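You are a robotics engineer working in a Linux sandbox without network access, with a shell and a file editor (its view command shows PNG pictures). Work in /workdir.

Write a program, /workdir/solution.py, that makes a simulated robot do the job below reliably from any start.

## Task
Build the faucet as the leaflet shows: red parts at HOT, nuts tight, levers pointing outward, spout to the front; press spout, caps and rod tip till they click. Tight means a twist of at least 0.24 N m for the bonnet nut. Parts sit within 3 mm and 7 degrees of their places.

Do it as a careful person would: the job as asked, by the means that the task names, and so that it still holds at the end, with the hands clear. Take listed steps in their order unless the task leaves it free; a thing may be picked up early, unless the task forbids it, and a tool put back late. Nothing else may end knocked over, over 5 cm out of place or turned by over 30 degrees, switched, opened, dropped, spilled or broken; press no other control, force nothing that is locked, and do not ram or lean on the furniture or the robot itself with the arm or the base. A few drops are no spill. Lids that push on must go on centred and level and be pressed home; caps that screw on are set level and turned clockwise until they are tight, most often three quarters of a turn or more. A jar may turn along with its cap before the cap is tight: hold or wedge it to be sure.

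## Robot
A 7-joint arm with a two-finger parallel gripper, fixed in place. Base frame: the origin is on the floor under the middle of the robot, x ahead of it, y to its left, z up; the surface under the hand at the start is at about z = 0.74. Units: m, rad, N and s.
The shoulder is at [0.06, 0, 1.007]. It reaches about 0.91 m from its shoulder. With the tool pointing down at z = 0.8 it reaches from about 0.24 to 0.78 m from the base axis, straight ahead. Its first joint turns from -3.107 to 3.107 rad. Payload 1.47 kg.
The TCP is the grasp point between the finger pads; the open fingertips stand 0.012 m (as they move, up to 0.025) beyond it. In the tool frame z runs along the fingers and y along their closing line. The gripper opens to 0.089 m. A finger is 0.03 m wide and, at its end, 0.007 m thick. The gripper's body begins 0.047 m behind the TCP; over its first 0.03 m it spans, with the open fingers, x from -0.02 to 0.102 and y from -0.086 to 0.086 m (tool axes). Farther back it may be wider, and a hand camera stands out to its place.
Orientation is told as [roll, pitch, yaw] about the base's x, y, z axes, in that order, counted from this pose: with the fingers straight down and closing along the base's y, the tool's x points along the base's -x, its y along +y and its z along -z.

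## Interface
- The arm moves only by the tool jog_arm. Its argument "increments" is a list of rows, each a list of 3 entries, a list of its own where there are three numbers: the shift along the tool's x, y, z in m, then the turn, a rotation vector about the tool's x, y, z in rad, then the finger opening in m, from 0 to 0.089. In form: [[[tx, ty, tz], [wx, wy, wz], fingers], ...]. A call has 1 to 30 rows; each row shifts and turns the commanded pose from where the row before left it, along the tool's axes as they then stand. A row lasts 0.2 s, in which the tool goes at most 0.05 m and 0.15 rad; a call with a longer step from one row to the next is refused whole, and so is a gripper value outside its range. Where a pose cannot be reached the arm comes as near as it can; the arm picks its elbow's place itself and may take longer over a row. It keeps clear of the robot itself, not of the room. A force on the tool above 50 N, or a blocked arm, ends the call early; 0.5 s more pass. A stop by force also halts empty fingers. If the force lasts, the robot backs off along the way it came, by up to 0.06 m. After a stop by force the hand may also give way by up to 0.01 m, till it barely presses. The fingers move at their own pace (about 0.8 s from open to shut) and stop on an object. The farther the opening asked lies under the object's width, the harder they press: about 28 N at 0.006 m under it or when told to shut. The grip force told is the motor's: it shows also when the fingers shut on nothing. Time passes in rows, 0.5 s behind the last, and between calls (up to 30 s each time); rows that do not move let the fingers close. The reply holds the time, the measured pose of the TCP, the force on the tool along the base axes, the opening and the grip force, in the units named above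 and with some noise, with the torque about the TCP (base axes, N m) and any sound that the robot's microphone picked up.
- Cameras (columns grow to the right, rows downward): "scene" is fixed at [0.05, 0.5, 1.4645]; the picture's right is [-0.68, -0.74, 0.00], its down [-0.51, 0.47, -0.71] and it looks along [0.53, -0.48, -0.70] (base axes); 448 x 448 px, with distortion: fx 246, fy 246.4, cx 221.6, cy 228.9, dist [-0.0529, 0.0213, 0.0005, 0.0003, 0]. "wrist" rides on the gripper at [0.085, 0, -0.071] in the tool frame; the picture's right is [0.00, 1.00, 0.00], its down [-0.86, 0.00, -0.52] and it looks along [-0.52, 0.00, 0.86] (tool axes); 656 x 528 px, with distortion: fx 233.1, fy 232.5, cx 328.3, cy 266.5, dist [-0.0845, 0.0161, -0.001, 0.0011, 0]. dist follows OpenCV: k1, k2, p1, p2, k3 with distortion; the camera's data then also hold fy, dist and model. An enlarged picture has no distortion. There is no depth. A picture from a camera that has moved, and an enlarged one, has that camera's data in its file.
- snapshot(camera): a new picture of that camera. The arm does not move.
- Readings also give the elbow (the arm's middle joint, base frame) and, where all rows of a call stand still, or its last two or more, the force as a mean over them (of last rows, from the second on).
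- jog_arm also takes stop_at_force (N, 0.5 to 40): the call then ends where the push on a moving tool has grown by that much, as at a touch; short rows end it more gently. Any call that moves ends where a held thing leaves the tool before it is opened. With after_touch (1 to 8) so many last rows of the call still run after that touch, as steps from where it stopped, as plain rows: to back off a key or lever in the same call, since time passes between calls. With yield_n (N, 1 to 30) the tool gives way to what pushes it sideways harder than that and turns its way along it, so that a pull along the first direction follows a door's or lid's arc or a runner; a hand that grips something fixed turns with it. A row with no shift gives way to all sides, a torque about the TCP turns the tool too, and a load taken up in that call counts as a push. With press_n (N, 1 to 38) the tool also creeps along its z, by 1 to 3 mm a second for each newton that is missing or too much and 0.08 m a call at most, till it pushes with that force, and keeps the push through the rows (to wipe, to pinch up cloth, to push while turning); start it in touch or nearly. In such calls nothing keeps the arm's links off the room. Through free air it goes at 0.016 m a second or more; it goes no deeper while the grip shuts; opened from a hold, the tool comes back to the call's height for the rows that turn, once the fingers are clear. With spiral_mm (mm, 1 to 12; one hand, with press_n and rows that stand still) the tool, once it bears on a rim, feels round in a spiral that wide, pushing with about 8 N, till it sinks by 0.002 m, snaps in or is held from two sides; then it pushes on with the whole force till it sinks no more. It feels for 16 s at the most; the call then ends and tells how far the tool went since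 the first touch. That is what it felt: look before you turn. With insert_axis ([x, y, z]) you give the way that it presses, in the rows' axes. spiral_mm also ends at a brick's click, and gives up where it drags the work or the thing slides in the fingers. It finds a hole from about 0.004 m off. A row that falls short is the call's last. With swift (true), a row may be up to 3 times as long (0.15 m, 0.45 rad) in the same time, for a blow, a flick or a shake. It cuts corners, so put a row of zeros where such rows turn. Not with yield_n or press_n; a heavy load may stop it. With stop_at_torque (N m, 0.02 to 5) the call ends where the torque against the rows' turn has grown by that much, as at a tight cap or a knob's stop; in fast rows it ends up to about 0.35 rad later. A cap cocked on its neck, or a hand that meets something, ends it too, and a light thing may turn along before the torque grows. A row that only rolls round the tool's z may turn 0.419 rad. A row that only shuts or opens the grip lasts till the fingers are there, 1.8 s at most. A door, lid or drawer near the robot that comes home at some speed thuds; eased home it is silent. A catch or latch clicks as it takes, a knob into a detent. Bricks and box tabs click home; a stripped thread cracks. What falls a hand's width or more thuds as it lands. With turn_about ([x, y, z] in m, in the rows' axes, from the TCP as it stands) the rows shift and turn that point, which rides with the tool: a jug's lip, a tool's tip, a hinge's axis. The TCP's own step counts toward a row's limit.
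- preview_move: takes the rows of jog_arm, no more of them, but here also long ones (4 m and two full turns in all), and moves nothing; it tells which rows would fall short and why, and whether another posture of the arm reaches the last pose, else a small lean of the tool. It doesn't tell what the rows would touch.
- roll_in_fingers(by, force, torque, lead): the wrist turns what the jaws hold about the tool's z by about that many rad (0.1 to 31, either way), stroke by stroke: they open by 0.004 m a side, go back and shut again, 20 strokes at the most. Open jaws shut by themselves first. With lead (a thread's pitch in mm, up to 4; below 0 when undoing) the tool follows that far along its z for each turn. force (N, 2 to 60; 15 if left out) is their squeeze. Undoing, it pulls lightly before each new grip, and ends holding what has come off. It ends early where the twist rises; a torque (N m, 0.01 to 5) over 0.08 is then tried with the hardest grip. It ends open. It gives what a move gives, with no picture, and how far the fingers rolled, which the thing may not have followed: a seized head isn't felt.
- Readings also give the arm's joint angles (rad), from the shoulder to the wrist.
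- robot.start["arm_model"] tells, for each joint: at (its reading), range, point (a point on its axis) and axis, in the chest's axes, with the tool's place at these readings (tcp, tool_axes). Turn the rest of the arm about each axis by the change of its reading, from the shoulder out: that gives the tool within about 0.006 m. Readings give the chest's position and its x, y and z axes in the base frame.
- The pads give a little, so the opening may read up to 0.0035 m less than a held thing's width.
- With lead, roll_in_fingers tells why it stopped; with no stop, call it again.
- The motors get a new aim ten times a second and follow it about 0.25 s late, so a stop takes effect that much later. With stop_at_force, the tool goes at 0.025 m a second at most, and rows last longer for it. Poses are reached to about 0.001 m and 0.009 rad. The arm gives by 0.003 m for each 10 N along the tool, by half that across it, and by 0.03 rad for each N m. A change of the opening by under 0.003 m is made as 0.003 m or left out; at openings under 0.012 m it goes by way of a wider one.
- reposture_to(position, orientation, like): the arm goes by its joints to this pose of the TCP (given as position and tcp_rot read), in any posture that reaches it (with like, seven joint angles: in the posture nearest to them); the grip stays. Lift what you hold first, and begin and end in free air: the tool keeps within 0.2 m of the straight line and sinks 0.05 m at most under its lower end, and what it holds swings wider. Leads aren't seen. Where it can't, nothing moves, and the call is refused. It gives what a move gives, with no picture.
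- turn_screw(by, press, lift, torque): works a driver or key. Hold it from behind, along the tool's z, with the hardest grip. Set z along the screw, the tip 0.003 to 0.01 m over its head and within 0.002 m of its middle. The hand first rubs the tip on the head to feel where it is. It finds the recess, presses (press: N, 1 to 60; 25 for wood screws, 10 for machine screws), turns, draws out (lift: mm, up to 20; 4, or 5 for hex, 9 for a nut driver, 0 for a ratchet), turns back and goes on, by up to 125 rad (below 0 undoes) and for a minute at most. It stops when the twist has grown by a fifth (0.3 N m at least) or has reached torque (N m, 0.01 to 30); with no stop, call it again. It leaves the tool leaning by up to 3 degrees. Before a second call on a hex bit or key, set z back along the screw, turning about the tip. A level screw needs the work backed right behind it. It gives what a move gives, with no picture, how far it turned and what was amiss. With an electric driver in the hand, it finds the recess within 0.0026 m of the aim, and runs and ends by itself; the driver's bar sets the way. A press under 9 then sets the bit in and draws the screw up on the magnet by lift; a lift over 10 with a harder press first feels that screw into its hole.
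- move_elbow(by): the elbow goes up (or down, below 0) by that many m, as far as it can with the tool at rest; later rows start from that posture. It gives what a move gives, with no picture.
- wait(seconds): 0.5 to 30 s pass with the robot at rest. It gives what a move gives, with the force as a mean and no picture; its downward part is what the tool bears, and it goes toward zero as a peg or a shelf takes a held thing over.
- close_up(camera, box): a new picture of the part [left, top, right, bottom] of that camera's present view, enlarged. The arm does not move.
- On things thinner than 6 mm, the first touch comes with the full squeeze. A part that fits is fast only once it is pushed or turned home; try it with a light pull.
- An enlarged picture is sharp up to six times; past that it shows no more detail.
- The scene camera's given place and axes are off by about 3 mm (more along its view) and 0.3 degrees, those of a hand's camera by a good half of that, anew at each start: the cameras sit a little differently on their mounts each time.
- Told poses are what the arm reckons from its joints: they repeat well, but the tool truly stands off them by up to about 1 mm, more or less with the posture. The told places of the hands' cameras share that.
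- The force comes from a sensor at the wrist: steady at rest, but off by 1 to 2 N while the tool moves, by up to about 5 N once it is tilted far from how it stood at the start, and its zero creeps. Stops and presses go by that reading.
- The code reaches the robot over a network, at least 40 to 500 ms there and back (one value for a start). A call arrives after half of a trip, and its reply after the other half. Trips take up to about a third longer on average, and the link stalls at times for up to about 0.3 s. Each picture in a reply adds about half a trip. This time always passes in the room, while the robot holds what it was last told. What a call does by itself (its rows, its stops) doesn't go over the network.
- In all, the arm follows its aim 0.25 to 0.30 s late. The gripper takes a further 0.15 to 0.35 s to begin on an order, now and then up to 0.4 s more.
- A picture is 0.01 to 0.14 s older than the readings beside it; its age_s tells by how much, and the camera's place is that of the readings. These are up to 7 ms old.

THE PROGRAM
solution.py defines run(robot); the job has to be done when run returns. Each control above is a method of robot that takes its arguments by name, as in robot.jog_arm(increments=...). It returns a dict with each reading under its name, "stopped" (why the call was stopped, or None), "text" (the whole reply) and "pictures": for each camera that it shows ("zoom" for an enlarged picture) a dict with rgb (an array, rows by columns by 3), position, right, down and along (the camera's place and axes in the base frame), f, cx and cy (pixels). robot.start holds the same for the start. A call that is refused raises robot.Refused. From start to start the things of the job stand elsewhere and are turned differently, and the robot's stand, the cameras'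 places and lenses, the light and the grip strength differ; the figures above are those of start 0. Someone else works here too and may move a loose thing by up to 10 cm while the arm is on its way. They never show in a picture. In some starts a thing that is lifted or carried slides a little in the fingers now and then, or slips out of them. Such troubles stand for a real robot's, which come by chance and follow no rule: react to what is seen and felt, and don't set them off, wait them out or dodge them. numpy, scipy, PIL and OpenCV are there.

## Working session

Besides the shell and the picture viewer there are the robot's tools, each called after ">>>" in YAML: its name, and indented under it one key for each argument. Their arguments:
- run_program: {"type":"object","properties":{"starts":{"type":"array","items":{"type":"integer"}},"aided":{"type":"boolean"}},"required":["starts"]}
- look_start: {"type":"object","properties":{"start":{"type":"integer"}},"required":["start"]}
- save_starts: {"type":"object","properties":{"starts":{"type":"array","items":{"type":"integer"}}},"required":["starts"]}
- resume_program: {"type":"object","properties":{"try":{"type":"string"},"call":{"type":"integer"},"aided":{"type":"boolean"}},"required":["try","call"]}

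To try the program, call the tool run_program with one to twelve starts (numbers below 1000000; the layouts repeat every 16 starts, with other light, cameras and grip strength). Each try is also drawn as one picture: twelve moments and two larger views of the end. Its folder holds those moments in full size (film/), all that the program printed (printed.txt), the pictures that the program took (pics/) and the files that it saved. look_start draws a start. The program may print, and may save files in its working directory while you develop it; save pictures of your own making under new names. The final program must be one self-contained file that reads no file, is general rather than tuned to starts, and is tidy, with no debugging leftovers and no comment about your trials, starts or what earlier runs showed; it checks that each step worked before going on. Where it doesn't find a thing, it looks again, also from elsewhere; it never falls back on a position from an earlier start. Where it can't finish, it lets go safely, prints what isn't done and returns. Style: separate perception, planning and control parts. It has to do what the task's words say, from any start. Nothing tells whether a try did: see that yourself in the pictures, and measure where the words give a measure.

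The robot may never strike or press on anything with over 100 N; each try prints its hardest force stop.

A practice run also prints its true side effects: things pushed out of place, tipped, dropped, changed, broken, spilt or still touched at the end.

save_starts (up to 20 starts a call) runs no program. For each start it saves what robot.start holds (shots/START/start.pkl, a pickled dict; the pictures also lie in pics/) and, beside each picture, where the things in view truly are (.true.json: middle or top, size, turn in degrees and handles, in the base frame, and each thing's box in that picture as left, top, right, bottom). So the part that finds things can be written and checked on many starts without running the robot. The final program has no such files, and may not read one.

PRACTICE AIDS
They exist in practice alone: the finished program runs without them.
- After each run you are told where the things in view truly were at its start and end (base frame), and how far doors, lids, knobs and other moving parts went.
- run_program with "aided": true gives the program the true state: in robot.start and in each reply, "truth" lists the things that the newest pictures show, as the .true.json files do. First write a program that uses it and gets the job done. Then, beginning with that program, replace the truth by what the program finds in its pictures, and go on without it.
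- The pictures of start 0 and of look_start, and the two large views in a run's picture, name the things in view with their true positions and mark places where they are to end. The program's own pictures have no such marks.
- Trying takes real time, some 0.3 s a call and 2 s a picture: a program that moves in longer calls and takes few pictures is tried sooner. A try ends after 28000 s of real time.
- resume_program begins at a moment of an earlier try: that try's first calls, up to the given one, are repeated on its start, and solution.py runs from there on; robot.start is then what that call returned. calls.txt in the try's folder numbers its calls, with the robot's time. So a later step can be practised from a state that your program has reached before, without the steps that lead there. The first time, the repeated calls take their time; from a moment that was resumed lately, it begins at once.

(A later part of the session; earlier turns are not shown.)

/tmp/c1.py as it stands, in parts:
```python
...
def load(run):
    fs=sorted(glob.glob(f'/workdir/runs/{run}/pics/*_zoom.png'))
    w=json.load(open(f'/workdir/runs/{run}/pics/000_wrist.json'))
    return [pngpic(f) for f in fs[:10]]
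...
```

```bash
cd /workdir; cat dev/debug.py dev/mkd.sh dev/mk3.sh dev/brief.py dev/lib.py /tmp/ed.py; cat dev/stuck_test.py dev/peg_test.py; ls /tmp/*.py
```

```text
# ---- development only ----
import time as _time, traceback as _tb, pickle as _pk, sys as _sys
np.set_printoptions(suppress=True, linewidth=200)
_N = [0]; _T0 = _time.time(); _B = []; _TRUTH = {}
def _log(*a):
    b = _B[0] if _B else None
    print(f"[{_CALLS[0]}|{b.arm.reply['time']:.0f}]" if b else '', *a, flush=True, file=open('log.txt', 'a'))
_CALLS = [0]
def _dump(views, mesh, pose, tag):
    ims = []
    for v in views:
        im = v.rgb[..., ::-1].copy()
        for p in v.outline(mesh, pose, 220)[1]: cv2.circle(im, tuple(int(round(c * 16)) for c in p), 14, (255, 0, 255), -1, cv2.LINE_AA, 4)
        ims.append(cv2.resize(im, (492, 396), interpolation=cv2.INTER_AREA))
    _N[0] += 1; cv2.imwrite(f'o{_N[0]:03d}_{tag}.jpg', np.hstack(ims))
def _name(mesh):
    return next((k.lower() for k, v in globals().items() if v is mesh and k.isupper()), 'mesh')
def _true(mesh, pose):
    c = pose(mesh.centre); key = {'bell': 'bell', 'cap': 'cap', 'tip': 'tip', 'rod': 'lift rod'}.get(_name(mesh), _name(mesh))
    T = [t for t in _TRUTH.get('now', []) if key in t['name']]
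    if not T: return ''
    t = min(T, key=lambda t: np.linalg.norm(c - t['centre']))
    return f"err {((c - t['centre']) / MM).round(1)} tilt {t.get('tilt')} yaw {t.get('yaw')}"
_refine = refine
def refine(views, mesh, pose, *a, **k):
    p, s = _refine(views, mesh, pose, *a, **k)
    who = _sys._getframe(1).f_code.co_name
    if who in ('take', 'check', 'sight'):
        R = _B[0].arm.pose.R
        _log(f"  {who} {_name(mesh)} s={s:.2f} d(tool)={((p(mesh.centre) - pose(mesh.centre)) @ R / MM).round(1)} r={(turn_vector(p.R @ pose.R.T) @ R / DEG).round(1)}", _true(mesh, p))
        _dump(views, mesh, p, f'{who}_{_name(mesh)}')
    return p, s
_fit_resting = fit_resting
def fit_resting(views, kind, guess, mat, *a, **k):
    p, s = _fit_resting(views, kind, guess, mat, *a, **k)
    _log(f"  locate {kind.name} s={s:.2f} at {(p.t / MM).round(1)} moved {((p(kind.mesh.centre) - guess(kind.mesh.centre)) / MM).round(1)} tilt {p.tilt / DEG:.1f} yaw {p.yaw / DEG:.0f}", _true(kind.mesh, p))
    _dump(views, kind.mesh, p, 'locate_' + _name(kind.mesh))
    _pk.dump(dict(views=[(v.rgb, v.f, v.centre, v.camera.t, v.camera.R) for v in views], guess=(guess.t, guess.R), pose=(p.t, p.R), kind=kind.name, mat=(mat.frame.t, mat.frame.R, mat.half, mat.tint, mat.table_tint), truth=_TRUTH.get('now')), open(f'o{_N[0]:03d}_locate.pkl', 'wb')) if kind.mesh in (SPOUT, BELL, ROD) or s < 0.55 else None
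    return p, s
_plan_transfer = plan_transfer
def plan_transfer(o, kind, pose, seats, *a, **k):
    t = _time.time(); r = _plan_transfer(o, kind, pose, seats, *a, **k)
    if 'limit' in k: return r
    if r:
        h = pose @ r.grip; lean, roll = lean_of(h), roll_of(h)
        _log(f"  plan cost {r.cost:.2f} grip-lean {np.arccos(min(1,-r.grip.axis[2])) / DEG:.0f} lean {np.linalg.norm(lean) / DEG:.0f} roll {roll:.2f} at {(r.grip.inverse().t / MM).round(1)} open {r.opening / MM:.0f} ({_time.time() - t:.1f}s)")
    else: _log('  no plan', f'({_time.time() - t:.1f}s)')
    return r
def _wrap(cls, name, after):
    old = getattr(cls, name)
    def f(self, *a, **k):
        r = old(self, *a, **k); after(self, r, *a, **k); return r
    setattr(cls, name, f)
_note = Arm.note
def _note2(self, reply, aim=None):
    if reply.get('heard'): _log('    heard', reply['heard'], 'F', reply['contact_force'])
    if reply.get('stopped') and 'changed by as much' not in reply['stopped']: _log('    stopped:', reply['stopped'])
    _note(self, reply, aim)
Arm.note = _note2
def _felt(s, r, goal, *a, **k):
    if not r: _log(f'    touch {((s.pose.t - goal.t) / MM).round(1)} F {s.force.round(1)}')
_wrap(Arm, 'feel', _felt)
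_wrap(Arm, 'grip', lambda s, r, w: _log(f'    grip {s.width / MM:.1f} of {w / MM:.1f} F {s.force.round(1)} {s.reply["finger_force"]}N'))
_wrap(Arm, 'press', lambda s, r, f, *a, **k: _log(f'    pressed {f} rest F {s.force.round(1)} z {s.pose.t[2]:.4f}'))
_wrap(Arm, 'screw', lambda s, r, *a, **k: _log(f'    screw {r} z {s.pose.t[2]:.4f}'))
def _spotted(s, r, views, spots, kinds, *a, **k):
    _log('spot', [(p.kind.name, round(float(p.score), 2), (s.deck.inverse()(p.centre)[:2] / MM).round().astype(int).tolist()) for p in s.parts if p.kind in kinds and not p.seated], 'missing', [k.name for k in kinds if s.missing(k)])
    _N[0] += 1
    _pk.dump(dict(views=[(v.rgb, v.f, v.centre, v.camera.t, v.camera.R, 0, 0) for v in views], deck=(s.deck.t, s.deck.R), mat=(s.mat.frame.t, s.mat.frame.R, s.mat.half, s.mat.tint, s.mat.table_tint), truth=_TRUTH.get('now')), open(f'o{_N[0]:03d}_survey.pkl', 'wb'))
_wrap(Bench, 'spot', _spotted)
_fit = Fitter.run
def _fit2(self):
    _log(f'STEP {self.step} real {_time.time() - _T0:.0f}s')
    return _fit(self)
Fitter.run = _fit2
_tinit = Trouble.__init__
def _tinit2(self, *a):
    _log('TROUBLE', *a, 'at', _B[0].arm.pose.t.round(3), 'in', [f.name for f in _tb.extract_stack()[-6:-1]]); _tinit(self, *a)
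Trouble.__init__ = _tinit2
_fit_in_hand = fit_in_hand
def fit_in_hand(view, mesh, hand, held):
    h, s = _fit_in_hand(view, mesh, hand, held)
    _log(f"  in_hand {_name(mesh)} s={s:.2f} d(tool)={((h(mesh.centre) - held(mesh.centre)) / MM).round(1)} r={(turn_vector(h.R @ held.R.T) / DEG).round(1)}", _true(mesh, hand @ h))
    _dump([view], mesh, hand @ h, 'in_hand_' + _name(mesh))
    if s < 0.55 or np.linalg.norm(h.t - held.t) > 2 * MM: _pk.dump(dict(view=(view.rgb, view.f, view.centre, view.camera.t, view.camera.R), hand=(hand.t, hand.R), held=(held.t, held.R), mesh=_name(mesh), width=_B[0].arm.width, truth=_TRUTH.get('now')), open(f'o{_N[0]:03d}_hand.pkl', 'wb'))
    return h, s
_fit_nearby = fit_nearby
def fit_nearby(view, mesh, pose):
    p, s = _fit_nearby(view, mesh, pose); who = _sys._getframe(1).f_code.co_name
    _log(f"  {who} {_name(mesh)} s={s:.2f} d(tool)={((p(mesh.centre) - pose(mesh.centre)) @ _B[0].arm.pose.R / MM).round(1)}", _true(mesh, p) if who == 'take' else '')
    _dump([view], mesh, p, who + '_' + _name(mesh)); return p, s
_fit_on_post = fit_on_post
def fit_on_post(views, kind, seat):
    p, s = _fit_on_post(views, kind, seat); off = seat.inverse() @ p
    _log(f"  on_post {kind.name} s={s:.2f} off {(off.t / MM).round(1)} tilt {off.tilt / DEG:.0f}", _true(kind.mesh, p))
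    _dump(views, kind.mesh, p, 'on_post'); return p, s
_init = Bench.__init__
def _init2(self, robot, *a):
    _init(self, robot, *a); _B[:] = [self]
Bench.__init__ = _init2
class _Robot:
    def __init__(self, robot): self._r = robot
    def __getattr__(self, name):
        f = getattr(self._r, name)
        if not callable(f) or isinstance(f, type): return f
        def g(**k):
            _CALLS[0] += 1; r = f(**k)
            if isinstance(r, dict) and r.get('truth'): _TRUTH['now'] = r['truth']['things'] if isinstance(r['truth'], dict) else r['truth']
            return r
        return g
_run = run
def run(robot):
    try: _run(_Robot(robot))
    except SystemExit: pass
    import resource; _log(f'END real {_time.time() - _T0:.0f}s cpu {_time.process_time():.0f}s {resource.getrusage(0).ru_maxrss // 1024}MB')
cd /workdir; cat src/[a-y]*.py > solution.py; cat >> solution.py; cat dev/debug.py >> solution.py; python3 -m pyflakes solution.py 2>/dev/null | grep -v redefinition; python3 -c "import runpy; runpy.run_path('solution.py')"
cd /workdir; cat src/[a-y]*.py > solution.py; cat >> solution.py
"""Summarises the logs of a run: only what is out of the ordinary."""
import sys,re,glob
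for d in sorted(glob.glob(f'/workdir/runs/{sys.argv[1]}_start*'),key=lambda d:int(d.split('start')[1])):
    if len(sys.argv)>2 and d.split('start')[1] not in sys.argv[2:]: continue
    try: L=open(d+'/log.txt').read().splitlines()
    except FileNotFoundError: continue
    print('==',d.split('/')[-1],L[-1][:40]); step='';touches=0
    for l in L:
        m=re.search(r' s=([\d.]+)',l); sc=float(m.group(1)) if m else 1
        dt=re.search(r'd\(tool\)=\[([^\]]*)\]',l); dt=max(abs(float(x)) for x in dt.group(1).split()) if dt else 0
        r=re.search(r' r=\[([^\]]*)\]',l); r=max(abs(float(x)) for x in r.group(1).split()) if r else 0
        if 'STEP' in l:
            if touches>3: print('   touches',touches,step)
            step=l.split('STEP ')[1].split(' real')[0]; touches=0
        touches+='touch' in l
        gl=re.search(r'grip-lean (\d+)',l)
        if ('TROUBLE' in l or 'stopped' in l and 'twist' not in l or 'thud' in l or 'no plan' in l or 'on_post' in l or sc<0.5 and 'bell' not in l or sc<0.44 or dt>2.0 or r>3
            or gl and int(gl.group(1))>30): print('  ',step[:14].ljust(14),re.sub(r'\s+',' ',l)[:150])
import glob,pickle,json,sys,os,time
for _f in sorted(glob.glob('/workdir/src/[a-y]*.py')): exec(compile(open(_f).read(),_f,'exec'))
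np.set_printoptions(suppress=True,linewidth=160)
def pngpic(fn):
    z=json.load(open(fn[:-4]+'.json')); z['rgb']=cv2.imread(fn)[...,::-1].copy(); return z
def truth(s):
    T={}
    for c in ('scene','wrist'):
        for t in json.load(open(f'/workdir/shots/{s%16}/pics/000_{c}.true.json'))['things']: T[(t['name'],tuple(t['centre']))]=t
    return list(T.values())
def overlay(v,items,s=1.0,gamma=0.75,n=400):
    im=(255*(v.rgb[...,::-1]/255.)**gamma).astype(np.uint8).copy()
    im=cv2.resize(im,None,fx=s,fy=s,interpolation=cv2.INTER_AREA)
    for mesh,pose in items:
        _,px,_=v.outline(mesh,pose,n)
        for p in px: cv2.circle(im,tuple(int(round(c*16)) for c in (p+.5)*s-.5),10,(255,0,255),-1,cv2.LINE_AA,4)
    return im
def sheet(ims,cols,fn='/tmp/a.png'):
    h=max(i.shape[0] for i in ims); w=max(i.shape[1] for i in ims)
    W=np.zeros((h*((len(ims)+cols-1)//cols),w*cols,3),np.uint8)
    for k,i in enumerate(ims): W[k//cols*h:k//cols*h+i.shape[0],k%cols*w:k%cols*w+i.shape[1]]=i
    cv2.imwrite(fn,W)
def truedeck(s):
    T=truth(s); c=[np.array(t['centre']) for t in T if 'cartridge' in t['name']]
    yaw=[t['yaw'] for t in T if 'cartridge' in t['name']][0]+90
    return upright(np.r_[((c[0]+c[1])/2)[:2],.749],yaw*DEG)@Pose([-.05,0,0])
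def loadsurvey(fn):
    d=pickle.load(open(fn,'rb'))
    vs=[View(rgb,f,c,Pose(t,R)) for rgb,f,c,t,R,ht,hR in d['views']]
    return vs,Pose(*d['deck']),Mat(Pose(*d['mat'][:2]),*d['mat'][2:])
def sub(fn,a,b,n=1):
    fn='/workdir/'+fn; s=open(fn).read(); assert s.count(a)==n,(fn,a,s.count(a)); open(fn,'w').write(s.replace(a,b))
G='src/a_geometry.py'; M='src/a_models.py'; V='src/b_vision.py'; P='src/c_perception.py'; S='src/c_search.py'; L='src/d_planning.py'; C='src/e_control.py'; J='src/f_job.py'; D='dev/debug.py'
def run(robot):
    b = Bench(robot); arm = b.arm
    def show(tag): _log(tag, arm.pose.t.round(3), 'roll %.2f' % roll_of(arm.pose), (lean_of(arm.pose) / DEG).round(), np.round(arm.reply['joint angles'], 2), np.round(arm.reply['elbow'], 2))
    show('start'); _log(robot.start['text'][:900])
    goal = hand_pose([0.476, 0.407, 1.1], 0)
    rows = arm.rows(arm.path(goal)); _log(robot.preview_move(increments=rows[:30])['text'][:600])
    home = hand_pose([0.06 + 0.45 * np.cos(azimuth(arm.pose.t)), 0.45 * np.sin(azimuth(arm.pose.t)), 1.1])
    try:
        r = robot.reposture_to(position=home.t.tolist(), orientation=Rotation.from_matrix(home.R @ DOWNWARD).as_euler('xyz').tolist(), like=[azimuth(home.t), 0, 0, 1.8, 0, 1.3, 0])
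        arm.note(r); show('reposture'); _log(r['text'][:500])
    except robot.Refused as e: _log('   refused', e)
    arm.move(goal); show('moved')
def leaflet(hot, cold, _l=leaflet):
    return [s for s in _l(hot, cold) if s.kind == "spout"]
def _watch(self, tag):
    r = self.bench.robot.snapshot(camera="scene"); r = self.bench.robot.snapshot(camera="wrist")
    t = [t for t in _TRUTH['now'] if 'spout' in t['name']]
    _log('   WATCH', tag, [(x['centre'], x.get('tilt'), x.get('yaw')) for x in t], 'F', self.arm.reply['contact_force'], 'T', self.arm.reply['torque'], 'hand', self.arm.pose.t.round(4), 'held', (self.arm.pose @ self.held).t.round(4), (self.arm.pose @ self.held).R.round(2).tolist())
def _take_for(self, seats, located=False):
    b = self.bench
    b.locate(self.part); b.locate(self.free_holder())
    rests = [r for r in self.rests() if r.tilt < 0.1]
    t = plan_transfer(b.obstacles(self.part), self.kind, self.part.pose, rests)
    self.take(t); self.arm.follow([self.arm.aim] * 4); _watch(self, 'lifted')
    h = self.free_holder()
    opening = self.insert(rests, h.kind.mesh, h.pose); _watch(self, 'down')
    self.arm.rise(0.004); self.arm.follow([self.arm.aim] * 4); _watch(self, 'hanging'); self.arm.feel(self.arm.aim.shifted(-Z * 0.008)); _watch(self, 'down again')
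    self.arm.set_fingers(opening); _watch(self, 'open')
    b.robot.wait(seconds=2); _watch(self, 'waited')
    for k in range(3):
        self.arm.move(self.arm.aim.shifted(-self.arm.aim.axis * 0.015), step=0.015); _watch(self, 'back')
    self.arm.opening = WIDEST
    for k in range(4):
        self.arm.rise(0.02); _watch(self, 'up')
    raise SystemExit
Handler.take_for = _take_for
/tmp/c1.py
/tmp/c2.py
/tmp/e1.py
/tmp/ed.py
/tmp/m1.py
/tmp/p1.py
/tmp/q1.py
/tmp/q2.py
/tmp/s1.py
/tmp/s2.py
/tmp/s3.py
/tmp/s4.py
/tmp/t1.py
/tmp/t10.py
/tmp/t11.py
/tmp/t2.py
/tmp/t3.py
/tmp/t4.py
/tmp/t5.py
/tmp/t6.py
/tmp/t7.py
/tmp/t8.py
/tmp/t9.py
```

```bash
cd /workdir; ls runs/025_start4 | head -30; ls runs/025_start4/pics | wc -l; tail -60 runs/025_start4/log.txt; df -h /workdir | tail -1; ls shots
```

```text
calls.txt
film
film.png
log.txt
o001_survey.pkl
o002_locate_ring.jpg
o003_take_ring.jpg
o004_in_hand_ring.jpg
o005_insert_valve.jpg
o006_check_ring.jpg
o007_locate_ring.jpg
o008_take_ring.jpg
o009_in_hand_ring.jpg
o010_insert_stub.jpg
o011_check_ring.jpg
o012_locate_ring.jpg
o013_take_ring.jpg
o014_survey.pkl
o015_locate_ring.jpg
o016_take_ring.jpg
o017_in_hand_ring.jpg
o018_insert_valve.jpg
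o019_check_ring.jpg
o020_locate_cartridge.jpg
o021_take_cartridge.jpg
o022_in_hand_cartridge.jpg
o023_insert_valve.jpg
o024_check_cartridge.jpg
o025_locate_cartridge.jpg
o026_take_cartridge.jpg
222
[169|302]   insert valve s=0.78 d(tool)=[ 0.5  0.  -0. ] 
[175|310]     touch [0.1 0.5 2.2] F [ 0.1 -0.1  0.4]
[179|314]   check cartridge s=0.70 d(tool)=[ 0.5 -0.4 -0.1] r=[-0.1  0.1 -0.7] err [-0.8  0.3  0.2] tilt 0 yaw -45.0
[179|314] STEP nut (left) real 475s
[183|322]   locate nut s=0.77 at [219.2 622.8 750.2] moved [0.3 0.2 1.3] tilt 0.2 yaw -2 err [0.2 0.7 1.1] tilt 0 yaw -45.0
[183|322]   plan cost 0.01 grip-lean 0 lean 0 roll 0.04 at [ 0.   0.  27.3] open 50 (0.6s)
[185|326]   take nut s=0.69 d(tool)=[ 0.6 -0.6  0. ] err [-0.3  1.4  1.1] tilt 0 yaw -45.0
[189|332]     grip 36.0 of 35.7 F [-0.2 -0.1  0. ] 27.2N
[192|336]   in_hand nut s=0.73 d(tool)=[-0.1 -0.1  0.4] r=[-0.   0.3  0.1] err [0.4 0.6 0.3] tilt 1 yaw -58.0
[193|336]   insert cartridge s=0.69 d(tool)=[-0.1 -0.4  0. ] 
[197|346]     touch [ 0.4 -0.   2.1] F [0.2 0.4 0.5]
[208|400]     stopped: the twist at the wrist rose to the torque asked for
[209|449]     stopped: the twist at the wrist rose to the torque asked for
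[209|462]     screw True z 0.8150
[213|466]   check nut s=0.76 d(tool)=[ 0.  -0.4  0.1] r=[-0.2  0.3 -0.3] err [-0.6  0.8  0.4] tilt 0 yaw -70.0
[213|466] STEP nut (right) real 729s
[217|473]   locate nut s=0.77 at [608.1 233.8 749.4] moved [0.9 0.6 0.5] tilt 0.1 yaw -1 err [ 0.1 -0.2  0.2] tilt 0 yaw -45.0
[217|473]   plan cost 0.02 grip-lean 0 lean 0 roll -0.07 at [ 0.   0.  27.3] open 50 (0.2s)
[219|476]   take nut s=0.75 d(tool)=[ 0.2 -0.1  0. ] err [ 0.2 -0.1  0.2] tilt 0 yaw -45.0
[225|484]     grip 36.0 of 35.7 F [-0.2 -0.1 -0.1] 28.0N
[228|488]   in_hand nut s=0.74 d(tool)=[ 0.4 -0.1 -0.3] r=[0.1 0.2 0.4] err [0.3 0.9 0.8] tilt 0 yaw -29.0
[229|488]   insert cartridge s=0.66 d(tool)=[-0.4  0.   0. ] 
[235|498]     touch [ 0.2 -0.2  2.1] F [0.4 0.1 0.6]
[246|552]     stopped: the twist at the wrist rose to the torque asked for
[247|591]     stopped: the twist at the wrist rose to the torque asked for
[247|604]     screw True z 0.8128
[251|608]   check nut s=0.78 d(tool)=[ 0.7  0.2 -1.1] r=[ 0.3  0.1 -0.1] err [ 0.1 -0.   0. ] tilt 0 yaw -40.0
[251|608] STEP bell (left) real 978s
[255|616]   locate bell s=0.72 at [144.7 334.6 748.9] moved [ 0.3 -0.3  0. ] tilt 0.1 yaw -1 err [-0.3 -0.4  0.4] tilt 0 yaw 102.0
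[255|616]   plan cost 0.01 grip-lean 0 lean 0 roll 0.06 at [ 0.   0.  29.3] open 59 (1.1s)
[257|621]   take bell s=0.73 d(tool)=[ 0.1 -0.4  0. ] err [-0.6 -0.2  0.4] tilt 0 yaw 102.0
[262|629]     grip 44.0 of 45.0 F [-0.2  0.1  0.2] 27.5N
[265|634]   in_hand bell s=0.84 d(tool)=[ 0.6 -0.1  0.9] r=[ 0.  -1.2 -0.1] err [-0.2  0.1  0.4] tilt 1 yaw 90.0
[266|634]   insert cartridge s=0.62 d(tool)=[-0.6 -0.9 -0. ] 
[272|644]     touch [ 0.  -0.5 18.3] F [ 0.7  0.7 -0.2]
[278|652]     touch [-0.1 -0.   3.8] F [-0.4 -1.3 -0.1]
[282|656]   check bell s=0.80 d(tool)=[-0.6 -0.5  0.8] r=[-0.1  0.1 -0.2] err [0.1 0.5 0.6] tilt 0 yaw 90.0
[282|656] STEP bell (right) real 1048s
[286|664]   locate bell s=0.75 at [613.5  18.6 740. ] moved [-0.1 -0.7 -0.3] tilt 0.1 yaw 4 err [-0.5  0.5  0.5] tilt 0 yaw 18.0
[286|664]   plan cost 0.02 grip-lean 0 lean 0 roll -0.14 at [ 0.   0.  29.3] open 59 (0.2s)
[288|666]   take bell s=0.79 d(tool)=[ 0.4 -0.   0. ] err [-0.1  0.5  0.5] tilt 0 yaw 18.0
[292|674]     grip 44.0 of 45.0 F [-0.1 -0.2  0.1] 27.8N
[294|676]     heard thud F [0.3, -0.9, 0.0]
[294|676]     stopped: stopped in row 10: the held thing left the tool; the commanded pose is now the measured one
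[294|678] TROUBLE the part left the fingers at [0.467 0.235 0.9  ] in ['move', 'follow', 'command', '_note2', 'note']
[300|688]   on_post bell s=0.30 off [-5.8  9.3 -4.3] tilt 29 err [ 147.  -141.6   -6.5] tilt 0 yaw 90.0
[312|703] spot [('red cap', 1.13, [89, -126]), ('blue cap', 1.06, [-186, 372]), ('lever', 0.87, [-150, -240]), ('lever', 0.85, [-174, 248]), ('tip', 1.13, [-104, 69]), ('rod', 0.82, [-45, 310]), ('spout', 0.58, [-114, -340]), ('bell', 0.47, [-24, -325])] missing []
[316|742]   locate spout s=0.70 at [562.6  96.8 750.8] moved [-4.3 -5.  -1.4] tilt 4.8 yaw -135 err [ 2.7  3.  -2. ] tilt 5 yaw -45.0
[320|748]   locate bell s=0.25 at [582.8 154.  749.1] moved [-7.   7.8 -0.3] tilt 1.8 yaw -2 err [-6.5  5.9  0.6] tilt 180 yaw 116.0
[320|748]   locate bell s=0.20 at [598.6 138.7 748.2] moved [-1.4  0.2 -0.2] tilt 0.7 yaw 1 err [ 8.3 -9.1 -0.3] tilt 180 yaw 116.0
[320|748]   locate bell s=0.26 at [583.7 153.4 748.9] moved [ 0.5 -0.2 -0.1] tilt 4.9 yaw 2 err [-7.6  6.9  0.3] tilt 180 yaw 116.0
[332|765] spot [] missing ['bell']
[337|779] TROUBLE the arm fell short (out of reach) at [0.548 0.368 1.056] in ['survey', 'overview', 'approach', 'go', 'move']
[344|788] TROUBLE the arm fell short (out of reach) at [0.476 0.407 1.055] in ['survey', 'overview', 'approach', 'go', 'move']
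[351|797] TROUBLE the arm fell short (out of reach) at [0.474 0.408 1.054] in ['survey', 'overview', 'approach', 'go', 'move']
[358|808] TROUBLE the arm fell short (out of reach) at [0.475 0.407 1.056] in ['survey', 'overview', 'approach', 'go', 'move']
[365|817] TROUBLE the arm fell short (out of reach) at [0.476 0.408 1.056] in ['survey', 'overview', 'approach', 'go', 'move']
[372|826] TROUBLE the arm fell short (out of reach) at [0.476 0.406 1.055] in ['survey', 'overview', 'approach', 'go', 'move']
[374|828] TROUBLE bell (right) failed again and again at [0.476 0.407 1.058] in ['<module>', 'run', 'run', '_fit2', 'run']
[375|829] END real 1215s cpu 140s 317MB
/dev/vda        252G  4.5G   77G   6% /
0
1
10
11
12
13
14
15
2
3
4
5
6
7
8
9
```

View /workdir/start0/pics/000_wrist.png

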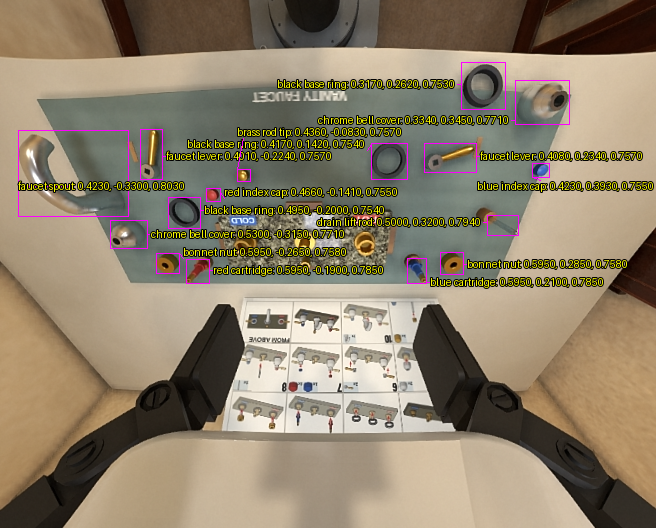

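```bash
cd /workdir; cut -c1-220 runs/028_start4/log.txt | head -40; echo; cut -c1-200 runs/027_start4/log.txt | head -50; cat dev/arm_test.py; python3 - <<'E'
import pickle
d=pickle.load(open('shots/4/start.pkl','rb'))
for j in d['arm_model']['joints'] if 'joints' in d['arm_model'] else d['arm_model'].items(): print(j)
E
```

```text
[1|776] start [0.708 0.156 1.057] roll -0.15 [  3. -11.   0.] [ 2.81 -0.75 -2.09  1.06 -0.69  1.44  0.45] [ 0.28 -0.03  1.2 ]
[1|776] 2.55 times; it has an f, cx and cy of its own
[2|776] would fall short: row 8, 9 (row 8: joint 1 at its end (1 is at the shoulder); short by 0.014 m and 0.035 rad; another posture of the arm reaches the last pose)
[3|780] reposture [0.498 0.105 1.1  ] roll 0.00 [ 0. -0.  0.] [ 0.22 -0.09  0.01  1.76  0.    1.47 -0.  ] [0.09 0.01 1.3 ]
[3|780] time: 780.4
position: [0.4979, 0.1048, 1.0998]
tcp_rot: [-0.002, 0.002, -2.906]
contact_force: [0.6, -0.6, 0.4]
torque: [0.07, 0.09, 0.02]
grip_width: 0.0888
finger_force: 0.0
joint angles: [0.218, -0.093, 0.014, 1.763, 0.003, 1.47, -0.002]
elbow: [0.0851, 0.0058, 1.3041]
chest position: [-0.0001, 0.0001, 1.0072]
chest axes: [[1.0, 0.0, 0.0], [0.0, 1.0, 0.0], [0.0, 0.0, 1.0]]
[4|783] moved [0.475 0.407 1.099] roll -0.01 [-0.  0.  0.] [ 0.58  0.44  0.3   1.09 -0.13  1.63  0.07] [0.19 0.11 1.25]
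[4|783] END real 833s cpu 1s 99MB

[5|5] {'at': [1.19084, -0.0466, 0.00209, 1.75353, 0.0, 1.43431, -1.94936], 'range': [[-3.05433, 3.05433], [-2.02458, 2.05949], [-3.05433, 3.05433], [-0.05236, 3.15905], [-3.05433, 3.05433], [-1.65806,
[6|8] 0 ok r 0.51 az 1.48 z 1.05 roll -1.40 lean [ 0. -0.] [ 1.22  0.13  0.29  1.65 -0.04  1.38  1.43] [0.08 0.09 1.29]
[7|12] 1 ok r 0.51 az 0.41 z 0.95 roll -1.30 lean [ 0. -0.] [ 0.71  0.15 -0.32  1.92  0.06  1.08  1.25] [0.14 0.05 1.29]
[8|17] 2 ok r 0.56 az 0.63 z 0.95 roll 1.25 lean [ 0. -0.] [ 0.62  0.31  0.    1.69 -0.    1.14 -1.25] [0.17 0.08 1.27]
[9|20] 3 ok r 0.38 az 0.16 z 1.05 roll 1.32 lean [ 0. -0.] [ 0.42 -0.35 -0.22  2.13 -0.07  1.35 -1.25] [ 0.02 -0.03  1.3 ]
[10|25] 4 ok r 0.45 az 0.27 z 0.95 roll -1.62 lean [ 0. -0.] [ 0.18 -0.05  0.09  2.15  0.    1.05  1.61] [0.1  0.01 1.3 ]
[11|30] 5 ok r 0.55 az 0.27 z 0.95 roll 0.93 lean [ 59. -22.] [ 0.05  0.18 -0.11  2.17  1.42  1.05 -2.2 ] [ 0.16 -0.    1.29]
[12|35] 6 ok r 0.62 az 1.46 z 1.05 roll 0.02 lean [ 0. -0.] [ 1.    0.71  0.88  0.98 -0.53  1.65  0.22] [0.14 0.2  1.21]
[13|38] 7 ok r 0.41 az 0.58 z 0.95 roll 0.17 lean [11. 28.] [-0.28  0.13  0.7   1.98  0.29  1.44 -0.42] [0.15 0.01 1.29]
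[14|41] 8 ok r 0.41 az 0.26 z 0.95 roll 1.74 lean [-14.  26.] [-0.36  0.31  0.76  1.78 -0.24  1.66 -1.51] [ 0.19 -0.01  1.27]
[15|44] 9 ok r 0.45 az 0.35 z 1.05 roll 0.43 lean [ 0. -0.] [-0.38 -0.14  0.68  1.9   0.09  1.34 -0.51] [0.07 0.03 1.3 ]
[16|46] 10 ok r 0.43 az 0.47 z 0.95 roll 1.09 lean [ 0. -0.] [-0.23 -0.15  0.68  2.22  0.11  1.04 -1.18] [0.06 0.03 1.3 ]
[17|52] 11 ok r 0.48 az 1.82 z 0.95 roll 0.14 lean [30. -5.] [ 1.14 -0.27  0.72  2.51 -0.16  0.37  0.07] [ 0.01 -0.02  1.3 ]
[18|55] 12 ok r 0.56 az 1.07 z 1.05 roll 0.41 lean [ 0. -0.] [ 0.92  0.3   0.19  1.41 -0.06  1.43 -0.38] [0.14 0.12 1.27]
[19|60] 13 ok r 0.55 az 0.01 z 0.95 roll -1.01 lean [ 29. -34.] [ 0.52  0.07 -0.66  2.22  1.2   0.65 -0.05] [0.13 0.   1.3 ]
[21|68] 14 ok r 0.63 az 0.48 z 0.95 roll 2.08 lean [-37. -26.] [ 0.96  0.64 -0.32  1.39 -0.63  1.27 -1.63] [0.2  0.17 1.21]
[22|72] 15 ok r 0.64 az 1.59 z 1.05 roll -0.81 lean [11.  1.] [ 1.67  0.4  -0.1   1.32  0.06  1.23  0.78] [0.05 0.16 1.26]
[23|75] 16 ok r 0.53 az 1.46 z 0.95 roll 0.72 lean [ 0. -0.] [ 1.42  0.23  0.05  1.81 -0.01  1.1  -0.71] [0.08 0.12 1.28]
[24|81] 17 ok r 0.70 az 1.40 z 0.95 roll -2.19 lean [42. 15.] [ 1.41  0.45 -0.08  1.73  1.07  0.49  1.28] [0.09 0.17 1.25]
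[25|86] 18 ok r 0.49 az 0.71 z 1.05 roll 0.78 lean [ 0. -0.] [ 1.01  0.02 -0.31  1.77  0.01  1.35 -0.78] [0.1  0.04 1.3 ]
[26|88] 19 ok r 0.51 az 1.03 z 0.95 roll 1.03 lean [ 0. -0.] [ 1.27  0.16 -0.25  1.9   0.04  1.08 -1.06] [0.1  0.09 1.29]
[27|90] 20 ok r 0.37 az 0.47 z 0.95 roll 1.85 lean [21. 40.] [ 0.71  0.18 -0.58  1.98  0.51  1.71 -2.34] [0.15 0.04 1.29]
[28|93] 21 ok r 0.49 az 0.57 z 1.05 roll 0.91 lean [ 0. -0.] [ 0.96  0.04 -0.41  1.74  0.02  1.36 -0.93] [0.11 0.04 1.3 ]
[29|95] 22 ok r 0.49 az 0.70 z 0.95 roll 0.13 lean [ 0. -0.] [ 1.03  0.08 -0.33  2.01  0.03  1.06 -0.16] [0.11 0.05 1.3 ]
[30|99] 23 ok r 0.62 az 1.19 z 0.95 roll -2.00 lean [  4. -30.] [ 1.65  0.42 -0.37  1.69 -0.43  0.9   2.37] [0.07 0.16 1.26]
[31|103] 24 ok r 0.55 az 1.15 z 1.05 roll -0.37 lean [ 0. -0.] [ 1.24  0.23 -0.09  1.5   0.02  1.41  0.36] [0.1  0.11 1.28]
[32|106] 25 ok r 0.57 az 0.62 z 0.95 roll 0.07 lean [ 0. -0.] [ 0.89  0.38 -0.32  1.62  0.13  1.17 -0.15] [0.17 0.11 1.26]
[33|110] 26 ok r 0.56 az 1.78 z 0.95 roll -0.79 lean [ 0. -0.] [ 1.64  0.33  0.16  1.67 -0.06  1.15  0.83] [0.04 0.14 1.27]
[34|115] 27 ok r 0.56 az 0.31 z 1.05 roll 0.47 lean [ 0. -0.] [ 0.8   0.34 -0.61  1.43  0.19  1.44 -0.59] [0.18 0.08 1.27]
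[35|118] 28 ok r 0.59 az 1.01 z 0.95 roll -0.64 lean [-17. -61.] [ 1.62  0.5  -0.32  1.74 -1.03  1.25  1.5 ] [0.07 0.18 1.24]
[36|122] 29 ok r 0.61 az 0.41 z 0.95 roll -2.12 lean [ 0. -0.] [ 0.74  0.56 -0.46  1.38  0.25  1.27  1.98] [0.22 0.12 1.23]
[37|128] 30 ok r 0.33 az 0.28 z 1.05 roll 1.20 lean [ 0. -0.] [ 0.88 -0.6  -0.45  2.27 -0.25  1.42 -0.94] [-0.   -0.11  1.27]
[38|133] 31 ok r 0.30 az 0.83 z 0.95 roll -1.64 lean [ 3. 30.] [ 0.61 -0.22 -0.03  2.34  0.32  1.45  1.28] [ 0.05 -0.01  1.3 ]
[39|138] 32 ok r 0.56 az 1.16 z 0.95 roll 0.46 lean [ 0. -0.] [ 0.98  0.33  0.2   1.68 -0.07  1.14 -0.41] [0.13 0.12 1.27]
[40|140] 33 ok r 0.54 az 1.08 z 1.05 roll 1.01 lean [ 0. -0.] [ 0.87  0.23  0.24  1.51 -0.06  1.4  -0.97] [0.13 0.1  1.28]
[41|144] 34 ok r 0.58 az 1.09 z 0.95 roll -1.14 lean [63.  6.] [ 0.72  0.14  0.23  2.22  1.79  0.64 -0.54] [0.12 0.07 1.29]
[42|149] 35 ok r 0.40 az 0.08 z 0.95 roll -1.76 lean [ 0. -0.] [ 0.08 -0.21  0.    2.31 -0.    1.03  1.77] [ 0.05 -0.    1.31]
[44|157] 36 ok r 0.60 az 1.75 z 1.06 roll 0.33 lean [11.  2.] [ 1.27  0.31  0.58  1.5  -0.2   1.19 -0.21] [0.07 0.13 1.27]
[45|162] 37 ok r 0.34 az 1.22 z 0.95 roll -1.72 lean [-14.  27.] [ 0.76 -0.07  0.26  2.17  0.28  1.5   1.43] [0.07 0.03 1.3 ]
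[46|168] 38 ok r 0.31 az 0.84 z 0.95 roll 2.01 lean [-36.  52.] [ 0.49  0.43  0.28  1.75  0.08  2.06 -2.03] [0.2  0.09 1.25]
[47|173] 39 ok r 0.42 az 1.22 z 1.05 roll -0.43 lean [ 0. -0.] [ 0.7  -0.23  0.46  2.    0.11  1.35  0.34] [0.03 0.   1.3 ]
[48|176] 40 ok r 0.42 az 0.18 z 0.95 roll 1.85 lean [ 19. -41.] [ 0.73 -0.52 -0.78  2.88 -0.51 -0.05 -1.63] [-0.   -0.1   1.28]
[49|181] 41 ok r 0.46 az 0.99 z 0.95 roll -1.33 lean [ 0. -0.] [ 0.47 -0.03  0.52  2.12  0.01  1.04  1.32] [0.08 0.04 1.3 ]
[50|184] 42 ok r 0.63 az 1.24 z 1.06 roll -0.46 lean [11. -3.] [ 0.73  0.43  0.68  1.37 -0.3   1.24  0.63] [0.16 0.13 1.26]
[51|187] 43 ok r 0.40 az 1.39 z 0.95 roll -0.10 lean [-31. -33.] [ 1.03  0.32  0.74  1.85 -0.61  1.77  0.64] [0.1  0.13 1.27]
[52|190] 44 ok r 0.44 az 1.09 z 0.95 roll 1.20 lean [ 15. -26.] [ 0.8  -0.32  0.37  2.56 -0.42  0.49 -0.77] [ 0.01 -0.02  1.3 ]
[53|192] 45 ok r 0.56 az 1.36 z 1.05 roll 0.72 lean [ 0. -0.] [ 0.99  0.33  0.47  1.4  -0.15  1.44 -0.63] [0.12 0.13 1.27]
[54|197] 46 ok r 0.62 az 0.24 z 0.95 roll -0.66 lean [ 0. -0.] [ 0.33  0.56 -0.14  1.32  0.08  1.26  0.61] [0.25 0.06 1.23]
[55|201] 47 ok r 0.26 az 0.93 z 0.95 roll 0.47 lean [ 0. -0.] [ 0.85 -0.76  0.08  2.72  0.06  1.17 -0.52] [-0.05 -0.12  1.26]
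[56|204] 48 ok r 0.59 az 0.57 z 1.05 roll 0.21 lean [ 0. -0.] [ 0.58  0.42 -0.02  1.24  0.01  1.48 -0.22] [0.2  0.09 1.25]
def run(robot):
    b = Bench(robot); b.find_deck(); arm = b.arm
    b.mat = Mat(b.deck @ Pose([-0.06, 0, 0]), np.array([0.165, 0.39]), b.mat.tint)
    _log([(j['at'], j['range']) for j in robot.start['arm_model']['joints']] if 'joints' in robot.start['arm_model'] else robot.start['arm_model'])
    rng = np.random.default_rng(int(abs(b.deck.t[0] + 3 * b.deck.t[1]) * 100))
    b.fixtures = b.fixtures + [(SPOUT, b.deck @ Pose([-0.08, -0.34, 0]))]
    for k in range(110):
        point = b.deck([rng.uniform(-0.26, 0.1), rng.uniform(-0.47, 0.47), 0])
        if k % 3 == 0:
            goal = plan_view(b.obstacles(), b.eye.mount, WIDEST, point, 0.165, 0.4, wrap(b.deck.yaw - azimuth(point)) + rng.choice([0, 0.7, -0.7, 1.3]), 0.35)
        else:
            for _ in range(100):
                a = rng.uniform(0, 2 * np.pi); lean = rng.choice([0, 0, 30, 45, 63]) * DEG
                goal = hand_pose(point + Z * 0.2, rng.uniform(-2.25, 2.25), np.array([np.cos(a), np.sin(a), 0]) * lean)
                if np.isfinite(strain(goal)) and min(b.obstacles().clearance(goal, WIDEST)) > 0.015: break
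            else: continue
        if goal is None: continue
        try:
            b.go(goal); ok = 'ok'
        except Trouble as t:
            ok = 'FAIL ' + arm.reply['text'][:0] + str([l for l in arm.reply['text'].splitlines() if 'short' in l or 'limit' in l])[:300]
        _log(k, ok, 'r %.2f az %.2f z %.2f roll %.2f lean' % (np.hypot(*(goal.t - SHOULDER)[:2]), azimuth(goal.t), goal.t[2], roll_of(goal)), (lean_of(goal) / DEG).round()[:2], np.round(arm.reply['joint angles'], 2), np.round(arm.reply['elbow'], 2))
        if ok != 'ok':
            home = hand_pose([0.06 + 0.45 * np.cos(azimuth(arm.pose.t)), 0.45 * np.sin(azimuth(arm.pose.t)), 1.1])
            try:
                r = robot.reposture_to(position=home.t.tolist(), orientation=Rotation.from_matrix(home.R @ DOWNWARD).as_euler('xyz').tolist(), like=[-azimuth(home.t), 0.3, 0, 1.6, 0, 1.2, 0])
                arm.note(r); _log('   reposture', np.round(arm.reply['joint angles'], 2), np.round(arm.reply['elbow'], 2))
            except robot.Refused as e: _log('   refused', e)
('at', [1.19084, -0.0466, 0.00209, 1.75353, 0.0, 1.43431, -1.94936])
('range', [[-3.05433, 3.05433], [-2.02458, 2.05949], [-3.05433, 3.05433], [-0.05236, 3.15905], [-3.05433, 3.05433], [-1.65806, 3.10669], [-3.05433, 3.05433]])
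('point', [[0.06, 0.0, 0.0], [0.06, 0.0, 0.0], [0.0549, -0.0127, 0.2927], [0.0743, 0.0361, 0.2951], [0.2034, 0.3612, 0.3254], [0.2034, 0.3612, 0.3254], [0.2315, 0.4319, 0.2284]])
('axis', [[0.0, 0.0, 1.0], [-0.9287, 0.3709, 0.0], [-0.0173, -0.0432, 0.9989], [-0.9294, 0.3691, -0.0001], [0.3656, 0.9208, -0.1358], [-0.9294, 0.3691, 0.0], [0.0001, 0.0002, -1.0]])
('slides', [False, False, False, False, False, False, False])
('tcp', [0.2315, 0.4319, 0.0786])
('tool_axes', [[-1.0, -0.0005, -0.0001], [-0.0005, 1.0, 0.0002], [0.0001, 0.0002, -1.0]])
```

```bash
cd /workdir; grep -h "stopped:" runs/*/log.txt | sed 's/^[^s]*stopped: //; s/[0-9.]\+/N/g' | sort | uniq -c | sort -rn | head; grep -h -B2 -A1 "blocked" runs/02[3-6]*/log.txt | cut -c1-330 | head -20; python3 dev/brief.py 025 7 9 12 | cut -c1-170 | head -70
```

```text
     50 the twist at the wrist rose to the torque asked for
      3 stopped in row N: the held thing left the tool; the commanded pose is now the measured one
      2 stopped in row N: the arm was blocked (arm near the robot's body); the commanded pose is now the measured one
[935|2261] spot [] missing ['spout']
[947|2298] spot [('spout', 0.57, [-304, 481])] missing []
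[950|2314]     stopped: stopped in row 15: the arm was blocked (arm near the robot's body); the commanded pose is now the measured one
[950|2318] TROUBLE the arm fell short (stopped in row 15: the arm was blocked (arm near the robot's body); the commanded pose is now the measured one) at [-0.104  0.501  0.931] in ['locate', 'close_views', 'approach', 'go', 'move']
[964|2342] spot [('spout', 0.48, [-252, 482])] missing []
--
[1008|2472] spot [] missing ['spout']
[1020|2514] spot [('spout', 0.55, [-296, 478])] missing []
[1023|2526]     stopped: stopped in row 15: the arm was blocked (arm near the robot's body); the commanded pose is now the measured one
[1023|2530] TROUBLE the arm fell short (stopped in row 15: the arm was blocked (arm near the robot's body); the commanded pose is now the measured one) at [-0.095  0.506  0.929] in ['locate', 'close_views', 'approach', 'go', 'move']
[1025|2533] TROUBLE spout (stub) failed again and again at [-0.095  0.505  0.974] in ['<module>', 'run', 'run', '_fit2', 'run']
== 025_start7 [1026|2535] END real 3074s cpu 624s 312M
   lever (left)   [309|746] check lever s=0.78 d(tool)=[-0.3 -0.2 1. ] r=[ 0.5 -3.2 0.3] err [-1.2 0.2 0.1] tilt 4 yaw 135.0
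   lever (right)  [331|781] check lever s=0.76 d(tool)=[ 0.3 -0.4 -0. ] r=[-0.3 -3.1 -0.6] err [-0.2 0.4 -0.1] tilt 4 yaw -44.0
   touches 4 red cap (left)
   blue cap (righ [393|873] in_hand cap s=0.81 d(tool)=[ 2.2 -0.1 -1.4] r=[-0.2 -0.5 -0.2] err [-0.3 0.8 -0. ] tilt 0 yaw 62.0
   spout (stub)   [484|1012] no plan (6.5s)
   spout (stub)   [488|1025] locate peg s=0.48 at [668.6 61.3 749.3] moved [ 0.6 0.2 -0.1] tilt 3.9 yaw 3 
   spout (stub)   [488|1025] locate peg s=0.49 at [668.6 61.4 749.4] moved [ 0.1 0.3 -0. ] tilt 4.0 yaw -8 
   spout (stub)   [488|1025] locate peg s=0.49 at [668.6 61.4 749.4] moved [ 0.2 0.3 -0.1] tilt 4.0 yaw -9 
   spout (stub)   [488|1025] plan cost 4.25 grip-lean 67 lean 29 roll 1.38 at [-40. 0. 33.7] open 43 (0.2s)
   spout (stub)   [498|1046] insert mesh s=0.00 d(tool)=[0. 0. 0.] 
   spout (stub)   [507|1058] heard thud F [-0.4, 0.7, 0.7]
   spout (stub)   [510|1066] locate spout s=0.12 at [675.8 94.7 748.4] moved [10.3 -2. 0.8] tilt 2.1 yaw -84 err [-26.8 23.6 42.2] tilt 96 yaw 103.0
   spout (stub)   [510|1066] locate spout s=0.33 at [653.4 81.8 770.8] moved [0.1 0.1 0.5] tilt 94.0 yaw -94 err [-2.5 5.6 7.2] tilt 96 yaw 103.0
   spout (stub)   [510|1066] locate spout s=0.29 at [635.5 45.6 782.9] moved [ 1. 0.3 -0.3] tilt 97.1 yaw -41 err [-7.9 10.1 8.1] tilt 96 yaw 103.0
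   spout (stub)   [510|1066] TROUBLE the spout is not where it was at [0.698 0.03 0.94 ] in ['run', '_fit2', 'run', 'place', 'take_for']
   spout (stub)   [516|1088] on_post spout s=0.40 off [-4.3 2.4 0.4] tilt 10 err [-225.3 360.1 72.9] tilt 96 yaw 103.0
   spout (stub)   [536|1159] no plan (0.0s)
   spout (stub)   [540|1165] locate peg s=0.30 at [683. 69.6 749.6] moved [0.2 0.1 0.1] tilt 4.4 yaw 3 
   spout (stub)   [540|1165] no plan (0.0s)
   spout (stub)   [540|1165] no plan (0.0s)
   spout (stub)   [540|1165] plan cost 2.28 grip-lean 96 lean 8 roll -0.55 at [-43.3 0. 8.2] open 43 (0.0s)
   spout (stub)   [562|1204] no plan (0.7s)
   spout (stub)   [566|1212] plan cost 3.84 grip-lean 33 lean 63 roll 1.63 at [13.1 0. 54.1] open 43 (0.0s)
   spout (stub)   [575|1234] insert mesh s=0.42 d(tool)=[ 0.8 0.7 -0.5] 
   spout (stub)   [584|1250] locate spout s=0.18 at [717.2 64.3 749.6] moved [ 8.5 -4.3 -0.6] tilt 3.5 yaw -176 err [ 38.5 -10. 35.8] tilt 96 yaw 0.0
   spout (stub)   [584|1250] no plan (0.2s)
   spout (stub)   [588|1271] locate peg s=0.46 at [667.8 61.1 749.9] moved [-0.3 -0.3 -0.5] tilt 0.3 yaw 3 
   spout (stub)   [588|1271] locate peg s=0.45 at [669.1 61. 750.2] moved [-12. 2.5 0.6] tilt 1.2 yaw -0 
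   spout (stub)   [588|1271] plan cost 4.20 grip-lean 33 lean 63 roll 0.17 at [12.4 0. 60. ] open 43 (0.0s)
   spout (stub)   [598|1291] insert mesh s=0.38 d(tool)=[-1.4 -0. 0.9] 
   spout (stub)   [608|1308] locate spout s=0.19 at [704.9 52.3 749.2] moved [-0.7 -1.8 0.7] tilt 1.4 yaw 173 err [30.6 5.9 37. ] tilt 96 yaw 7.0
   spout (stub)   [608|1308] no plan (0.6s)
   spout (stub)   [612|1329] plan cost 3.71 grip-lean 33 lean 63 roll 0.33 at [13.1 0. 54.1] open 43 (0.0s)
   spout (stub)   [623|1350] insert mesh s=0.41 d(tool)=[ 0.4 0.2 -0.2] 
   spout (stub)   [632|1367] locate spout s=0.16 at [700.1 58.8 747.8] moved [-6.6 -6.1 -1.4] tilt 0.6 yaw -173 err [ -7.1 -14.5 35.2] tilt 96 yaw 9.0
   spout (stub)   [632|1367] no plan (0.1s)
   spout (stub)   [636|1384] locate peg s=0.43 at [668. 61. 747.7] moved [-0.7 0.2 -2.8] tilt 1.8 yaw 1 
   spout (stub)   [636|1384] locate peg s=0.46 at [668.5 62. 749.6] moved [ 0.2 0.5 -0.1] tilt 1.6 yaw 4 
   spout (stub)   [636|1384] locate peg s=0.22 at [680. 48.2 749.5] moved [-0.5 -0.2 0.1] tilt 1.2 yaw 2 
   spout (stub)   [636|1384] plan cost 6.09 grip-lean 45 lean 51 roll 0.37 at [16.7 0. 52. ] open 43 (0.1s)
   spout (stub)   [645|1404] insert mesh s=0.37 d(tool)=[ 0.5 0.2 -0.5] 
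   spout (stub)   [651|1415] TROUBLE the hand cannot get at the spout at [0.691 0.127 0.828] in ['run', '_fit2', 'run', 'place', 'take_for']
   spout (stub)   [657|1424] on_post spout s=0.39 off [-4.6 3.7 1.9] tilt 10 err [-251.8 488.9 77.9] tilt 96 yaw -172.0
   spout (stub)   [673|1484] locate spout s=0.24 at [-78.8 505.8 739.5] moved [-8.1 -3.3 -0.2] tilt 1.1 yaw 19 err [-776.8 609.8 36.4] tilt 96 yaw -172.0
   spout (stub)   [673|1484] locate spout s=0.34 at [-26.1 456.6 740.5] moved [1.1 0.3 0.1] tilt 0.8 yaw 135 err [-785. 576.8 36.8] tilt 96 yaw -172.0
   spout (stub)   [673|1484] locate spout s=0.37 at [-77.6 508. 740. ] moved [ 1. -1.6 0.8] tilt 1.6 yaw -45 err [-784.6 576.3 37.4] tilt 96 yaw -172.0
   spout (stub)   [689|1530] locate spout s=0.21 at [218.1 175.7 740.6] moved [5.2 1.1 0.7] tilt 0.4 yaw 50 err [-491.6 297.4 37.2] tilt 96 yaw -172.0
   spout (stub)   [689|1530] locate spout s=0.29 at [294.2 151.6 768.1] moved [-2. 0.3 0.4] tilt 98.6 yaw -140 err [-501.2 256.5 1.8] tilt 96 yaw -172.0
   spout (stub)   [689|1530] locate spout s=0.28 at [263.7 165.8 740.1] moved [-0.7 -2.4 -0.5] tilt 0.3 yaw 118 err [-487.1 291.6 36.5] tilt 96 yaw -172.0
   spout (stub)   [705|1577] locate spout s=0.24 at [-110.9 466.2 740.8] moved [-1.6 -7.2 -0.3] tilt 1.5 yaw 13 err [-806.3 567.6 36.4] tilt 96 yaw -172.0
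   spout (stub)   [705|1577] locate spout s=0.26 at [-14.8 420.1 741.8] moved [ 3.6 -8.5 1.1] tilt 0.9 yaw 117 err [-765.3 546.9 37.7] tilt 96 yaw -172.0
   spout (stub)   [705|1577] locate spout s=0.29 at [-79.9 440.2 740.7] moved [-0. 0. -0.3] tilt 1.8 yaw 111 err [-826.3 569.6 36.1] tilt 96 yaw -172.0
   spout (stub)   [733|1662] locate spout s=0.24 at [-102.5 474. 739.4] moved [-5.7 -7.7 -0.8] tilt 1.3 yaw 8 err [-798.6 570.9 35.9] tilt 96 yaw -172.0
   spout (stub)   [733|1662] locate spout s=0.26 at [-18.4 448.3 741.6] moved [ 0.3 -1.2 1. ] tilt 2.0 yaw 129 err [-776.6 570. 37.4] tilt 96 yaw -172.0
   spout (stub)   [733|1662] locate spout s=0.27 at [-25.8 442.2 739.9] moved [-0.1 -3.2 0.4] tilt 1.0 yaw 158 err [-792.7 548.3 37. ] tilt 96 yaw -172.0
   spout (stub)   [733|1662] TROUBLE the spout is nowhere to be seen at [-0.098 0.504 0.93 ] in ['run', 'run', '_fit2', 'run', 'place']
   spout (stub)   [751|1718] locate spout s=0.23 at [-89.8 518.8 739.7] moved [-10.9 4.3 -0.3] tilt 0.7 yaw 1 err [-785.8 611.9 36.4] tilt 96 yaw -172.0
   spout (stub)   [751|1718] locate spout s=0.34 at [-46.9 466.7 739.9] moved [-10.6 5.8 -0.1] tilt 0.3 yaw 132 err [-804.3 587.4 36.6] tilt 96 yaw -172.0
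   spout (stub)   [751|1718] locate spout s=0.34 at [-77.4 506.8 739.2] moved [ 4.9 -1.7 -0.4] tilt 1.6 yaw -44 err [-784.6 573. 35.7] tilt 96 yaw -172.0
   spout (stub)   [779|1803] locate spout s=0.23 at [-110.3 464.9 740.4] moved [-1.3 -8. -0.2] tilt 0.5 yaw 13 err [-806.7 566.6 36.6] tilt 96 yaw -172.0
   spout (stub)   [779|1803] locate spout s=0.24 at [ -8.4 439.4 743.3] moved [-1. 0.8 0.1] tilt 4.4 yaw 138 err [-771.9 560.1 36.8] tilt 96 yaw -172.0
   spout (stub)   [779|1803] locate spout s=0.23 at [-93.6 423.6 764.8] moved [-3. -5.6 2.7] tilt 95.4 yaw 143 err [-825. 580.7 4. ] tilt 96 yaw -172.0
   spout (stub)   [807|1887] locate spout s=0.23 at [-116.5 470.4 741.4] moved [-5.7 -6.6 0.5] tilt 2.1 yaw 8 err [-811.3 567. 37.1] tilt 96 yaw -172.0
   spout (stub)   [807|1887] locate spout s=0.27 at [-36.8 440.9 740.5] moved [ 0.1 -0.3 -0.1] tilt 0.8 yaw 172 err [-807.4 539.1 36.5] tilt 96 yaw -172.0
   spout (stub)   [807|1887] locate spout s=0.27 at [-36.2 430.6 740.6] moved [ 4.9 -6.1 0.1] tilt 0.7 yaw 131 err [-794. 552.2 36.7] tilt 96 yaw -172.0
   spout (stub)   [807|1887] TROUBLE the spout is nowhere to be seen at [-0.11 0.498 0.93 ] in ['run', 'run', '_fit2', 'run', 'place']
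   spout (stub)   [849|2010] locate spout s=0.24 at [-114.9 469.9 740.5] moved [-5.1 -8.2 0.2] tilt 1.2 yaw 6 err [-810.6 565.5 36.9] tilt 96 yaw -172.0
   spout (stub)   [849|2010] locate spout s=0.28 at [-106.3 555.1 767.8] moved [-2.3 1.9 -0. ] tilt 99.8 yaw -134 err [-829.6 585.2 2. ] tilt 96 yaw -172.0
   spout (stub)   [849|2010] locate spout s=0.23 at [ -9.9 439.4 740.9] moved [-0.7 0.4 0.1] tilt 1.3 yaw 138 err [-771.1 558.5 36.6] tilt 96 yaw -172.0
```

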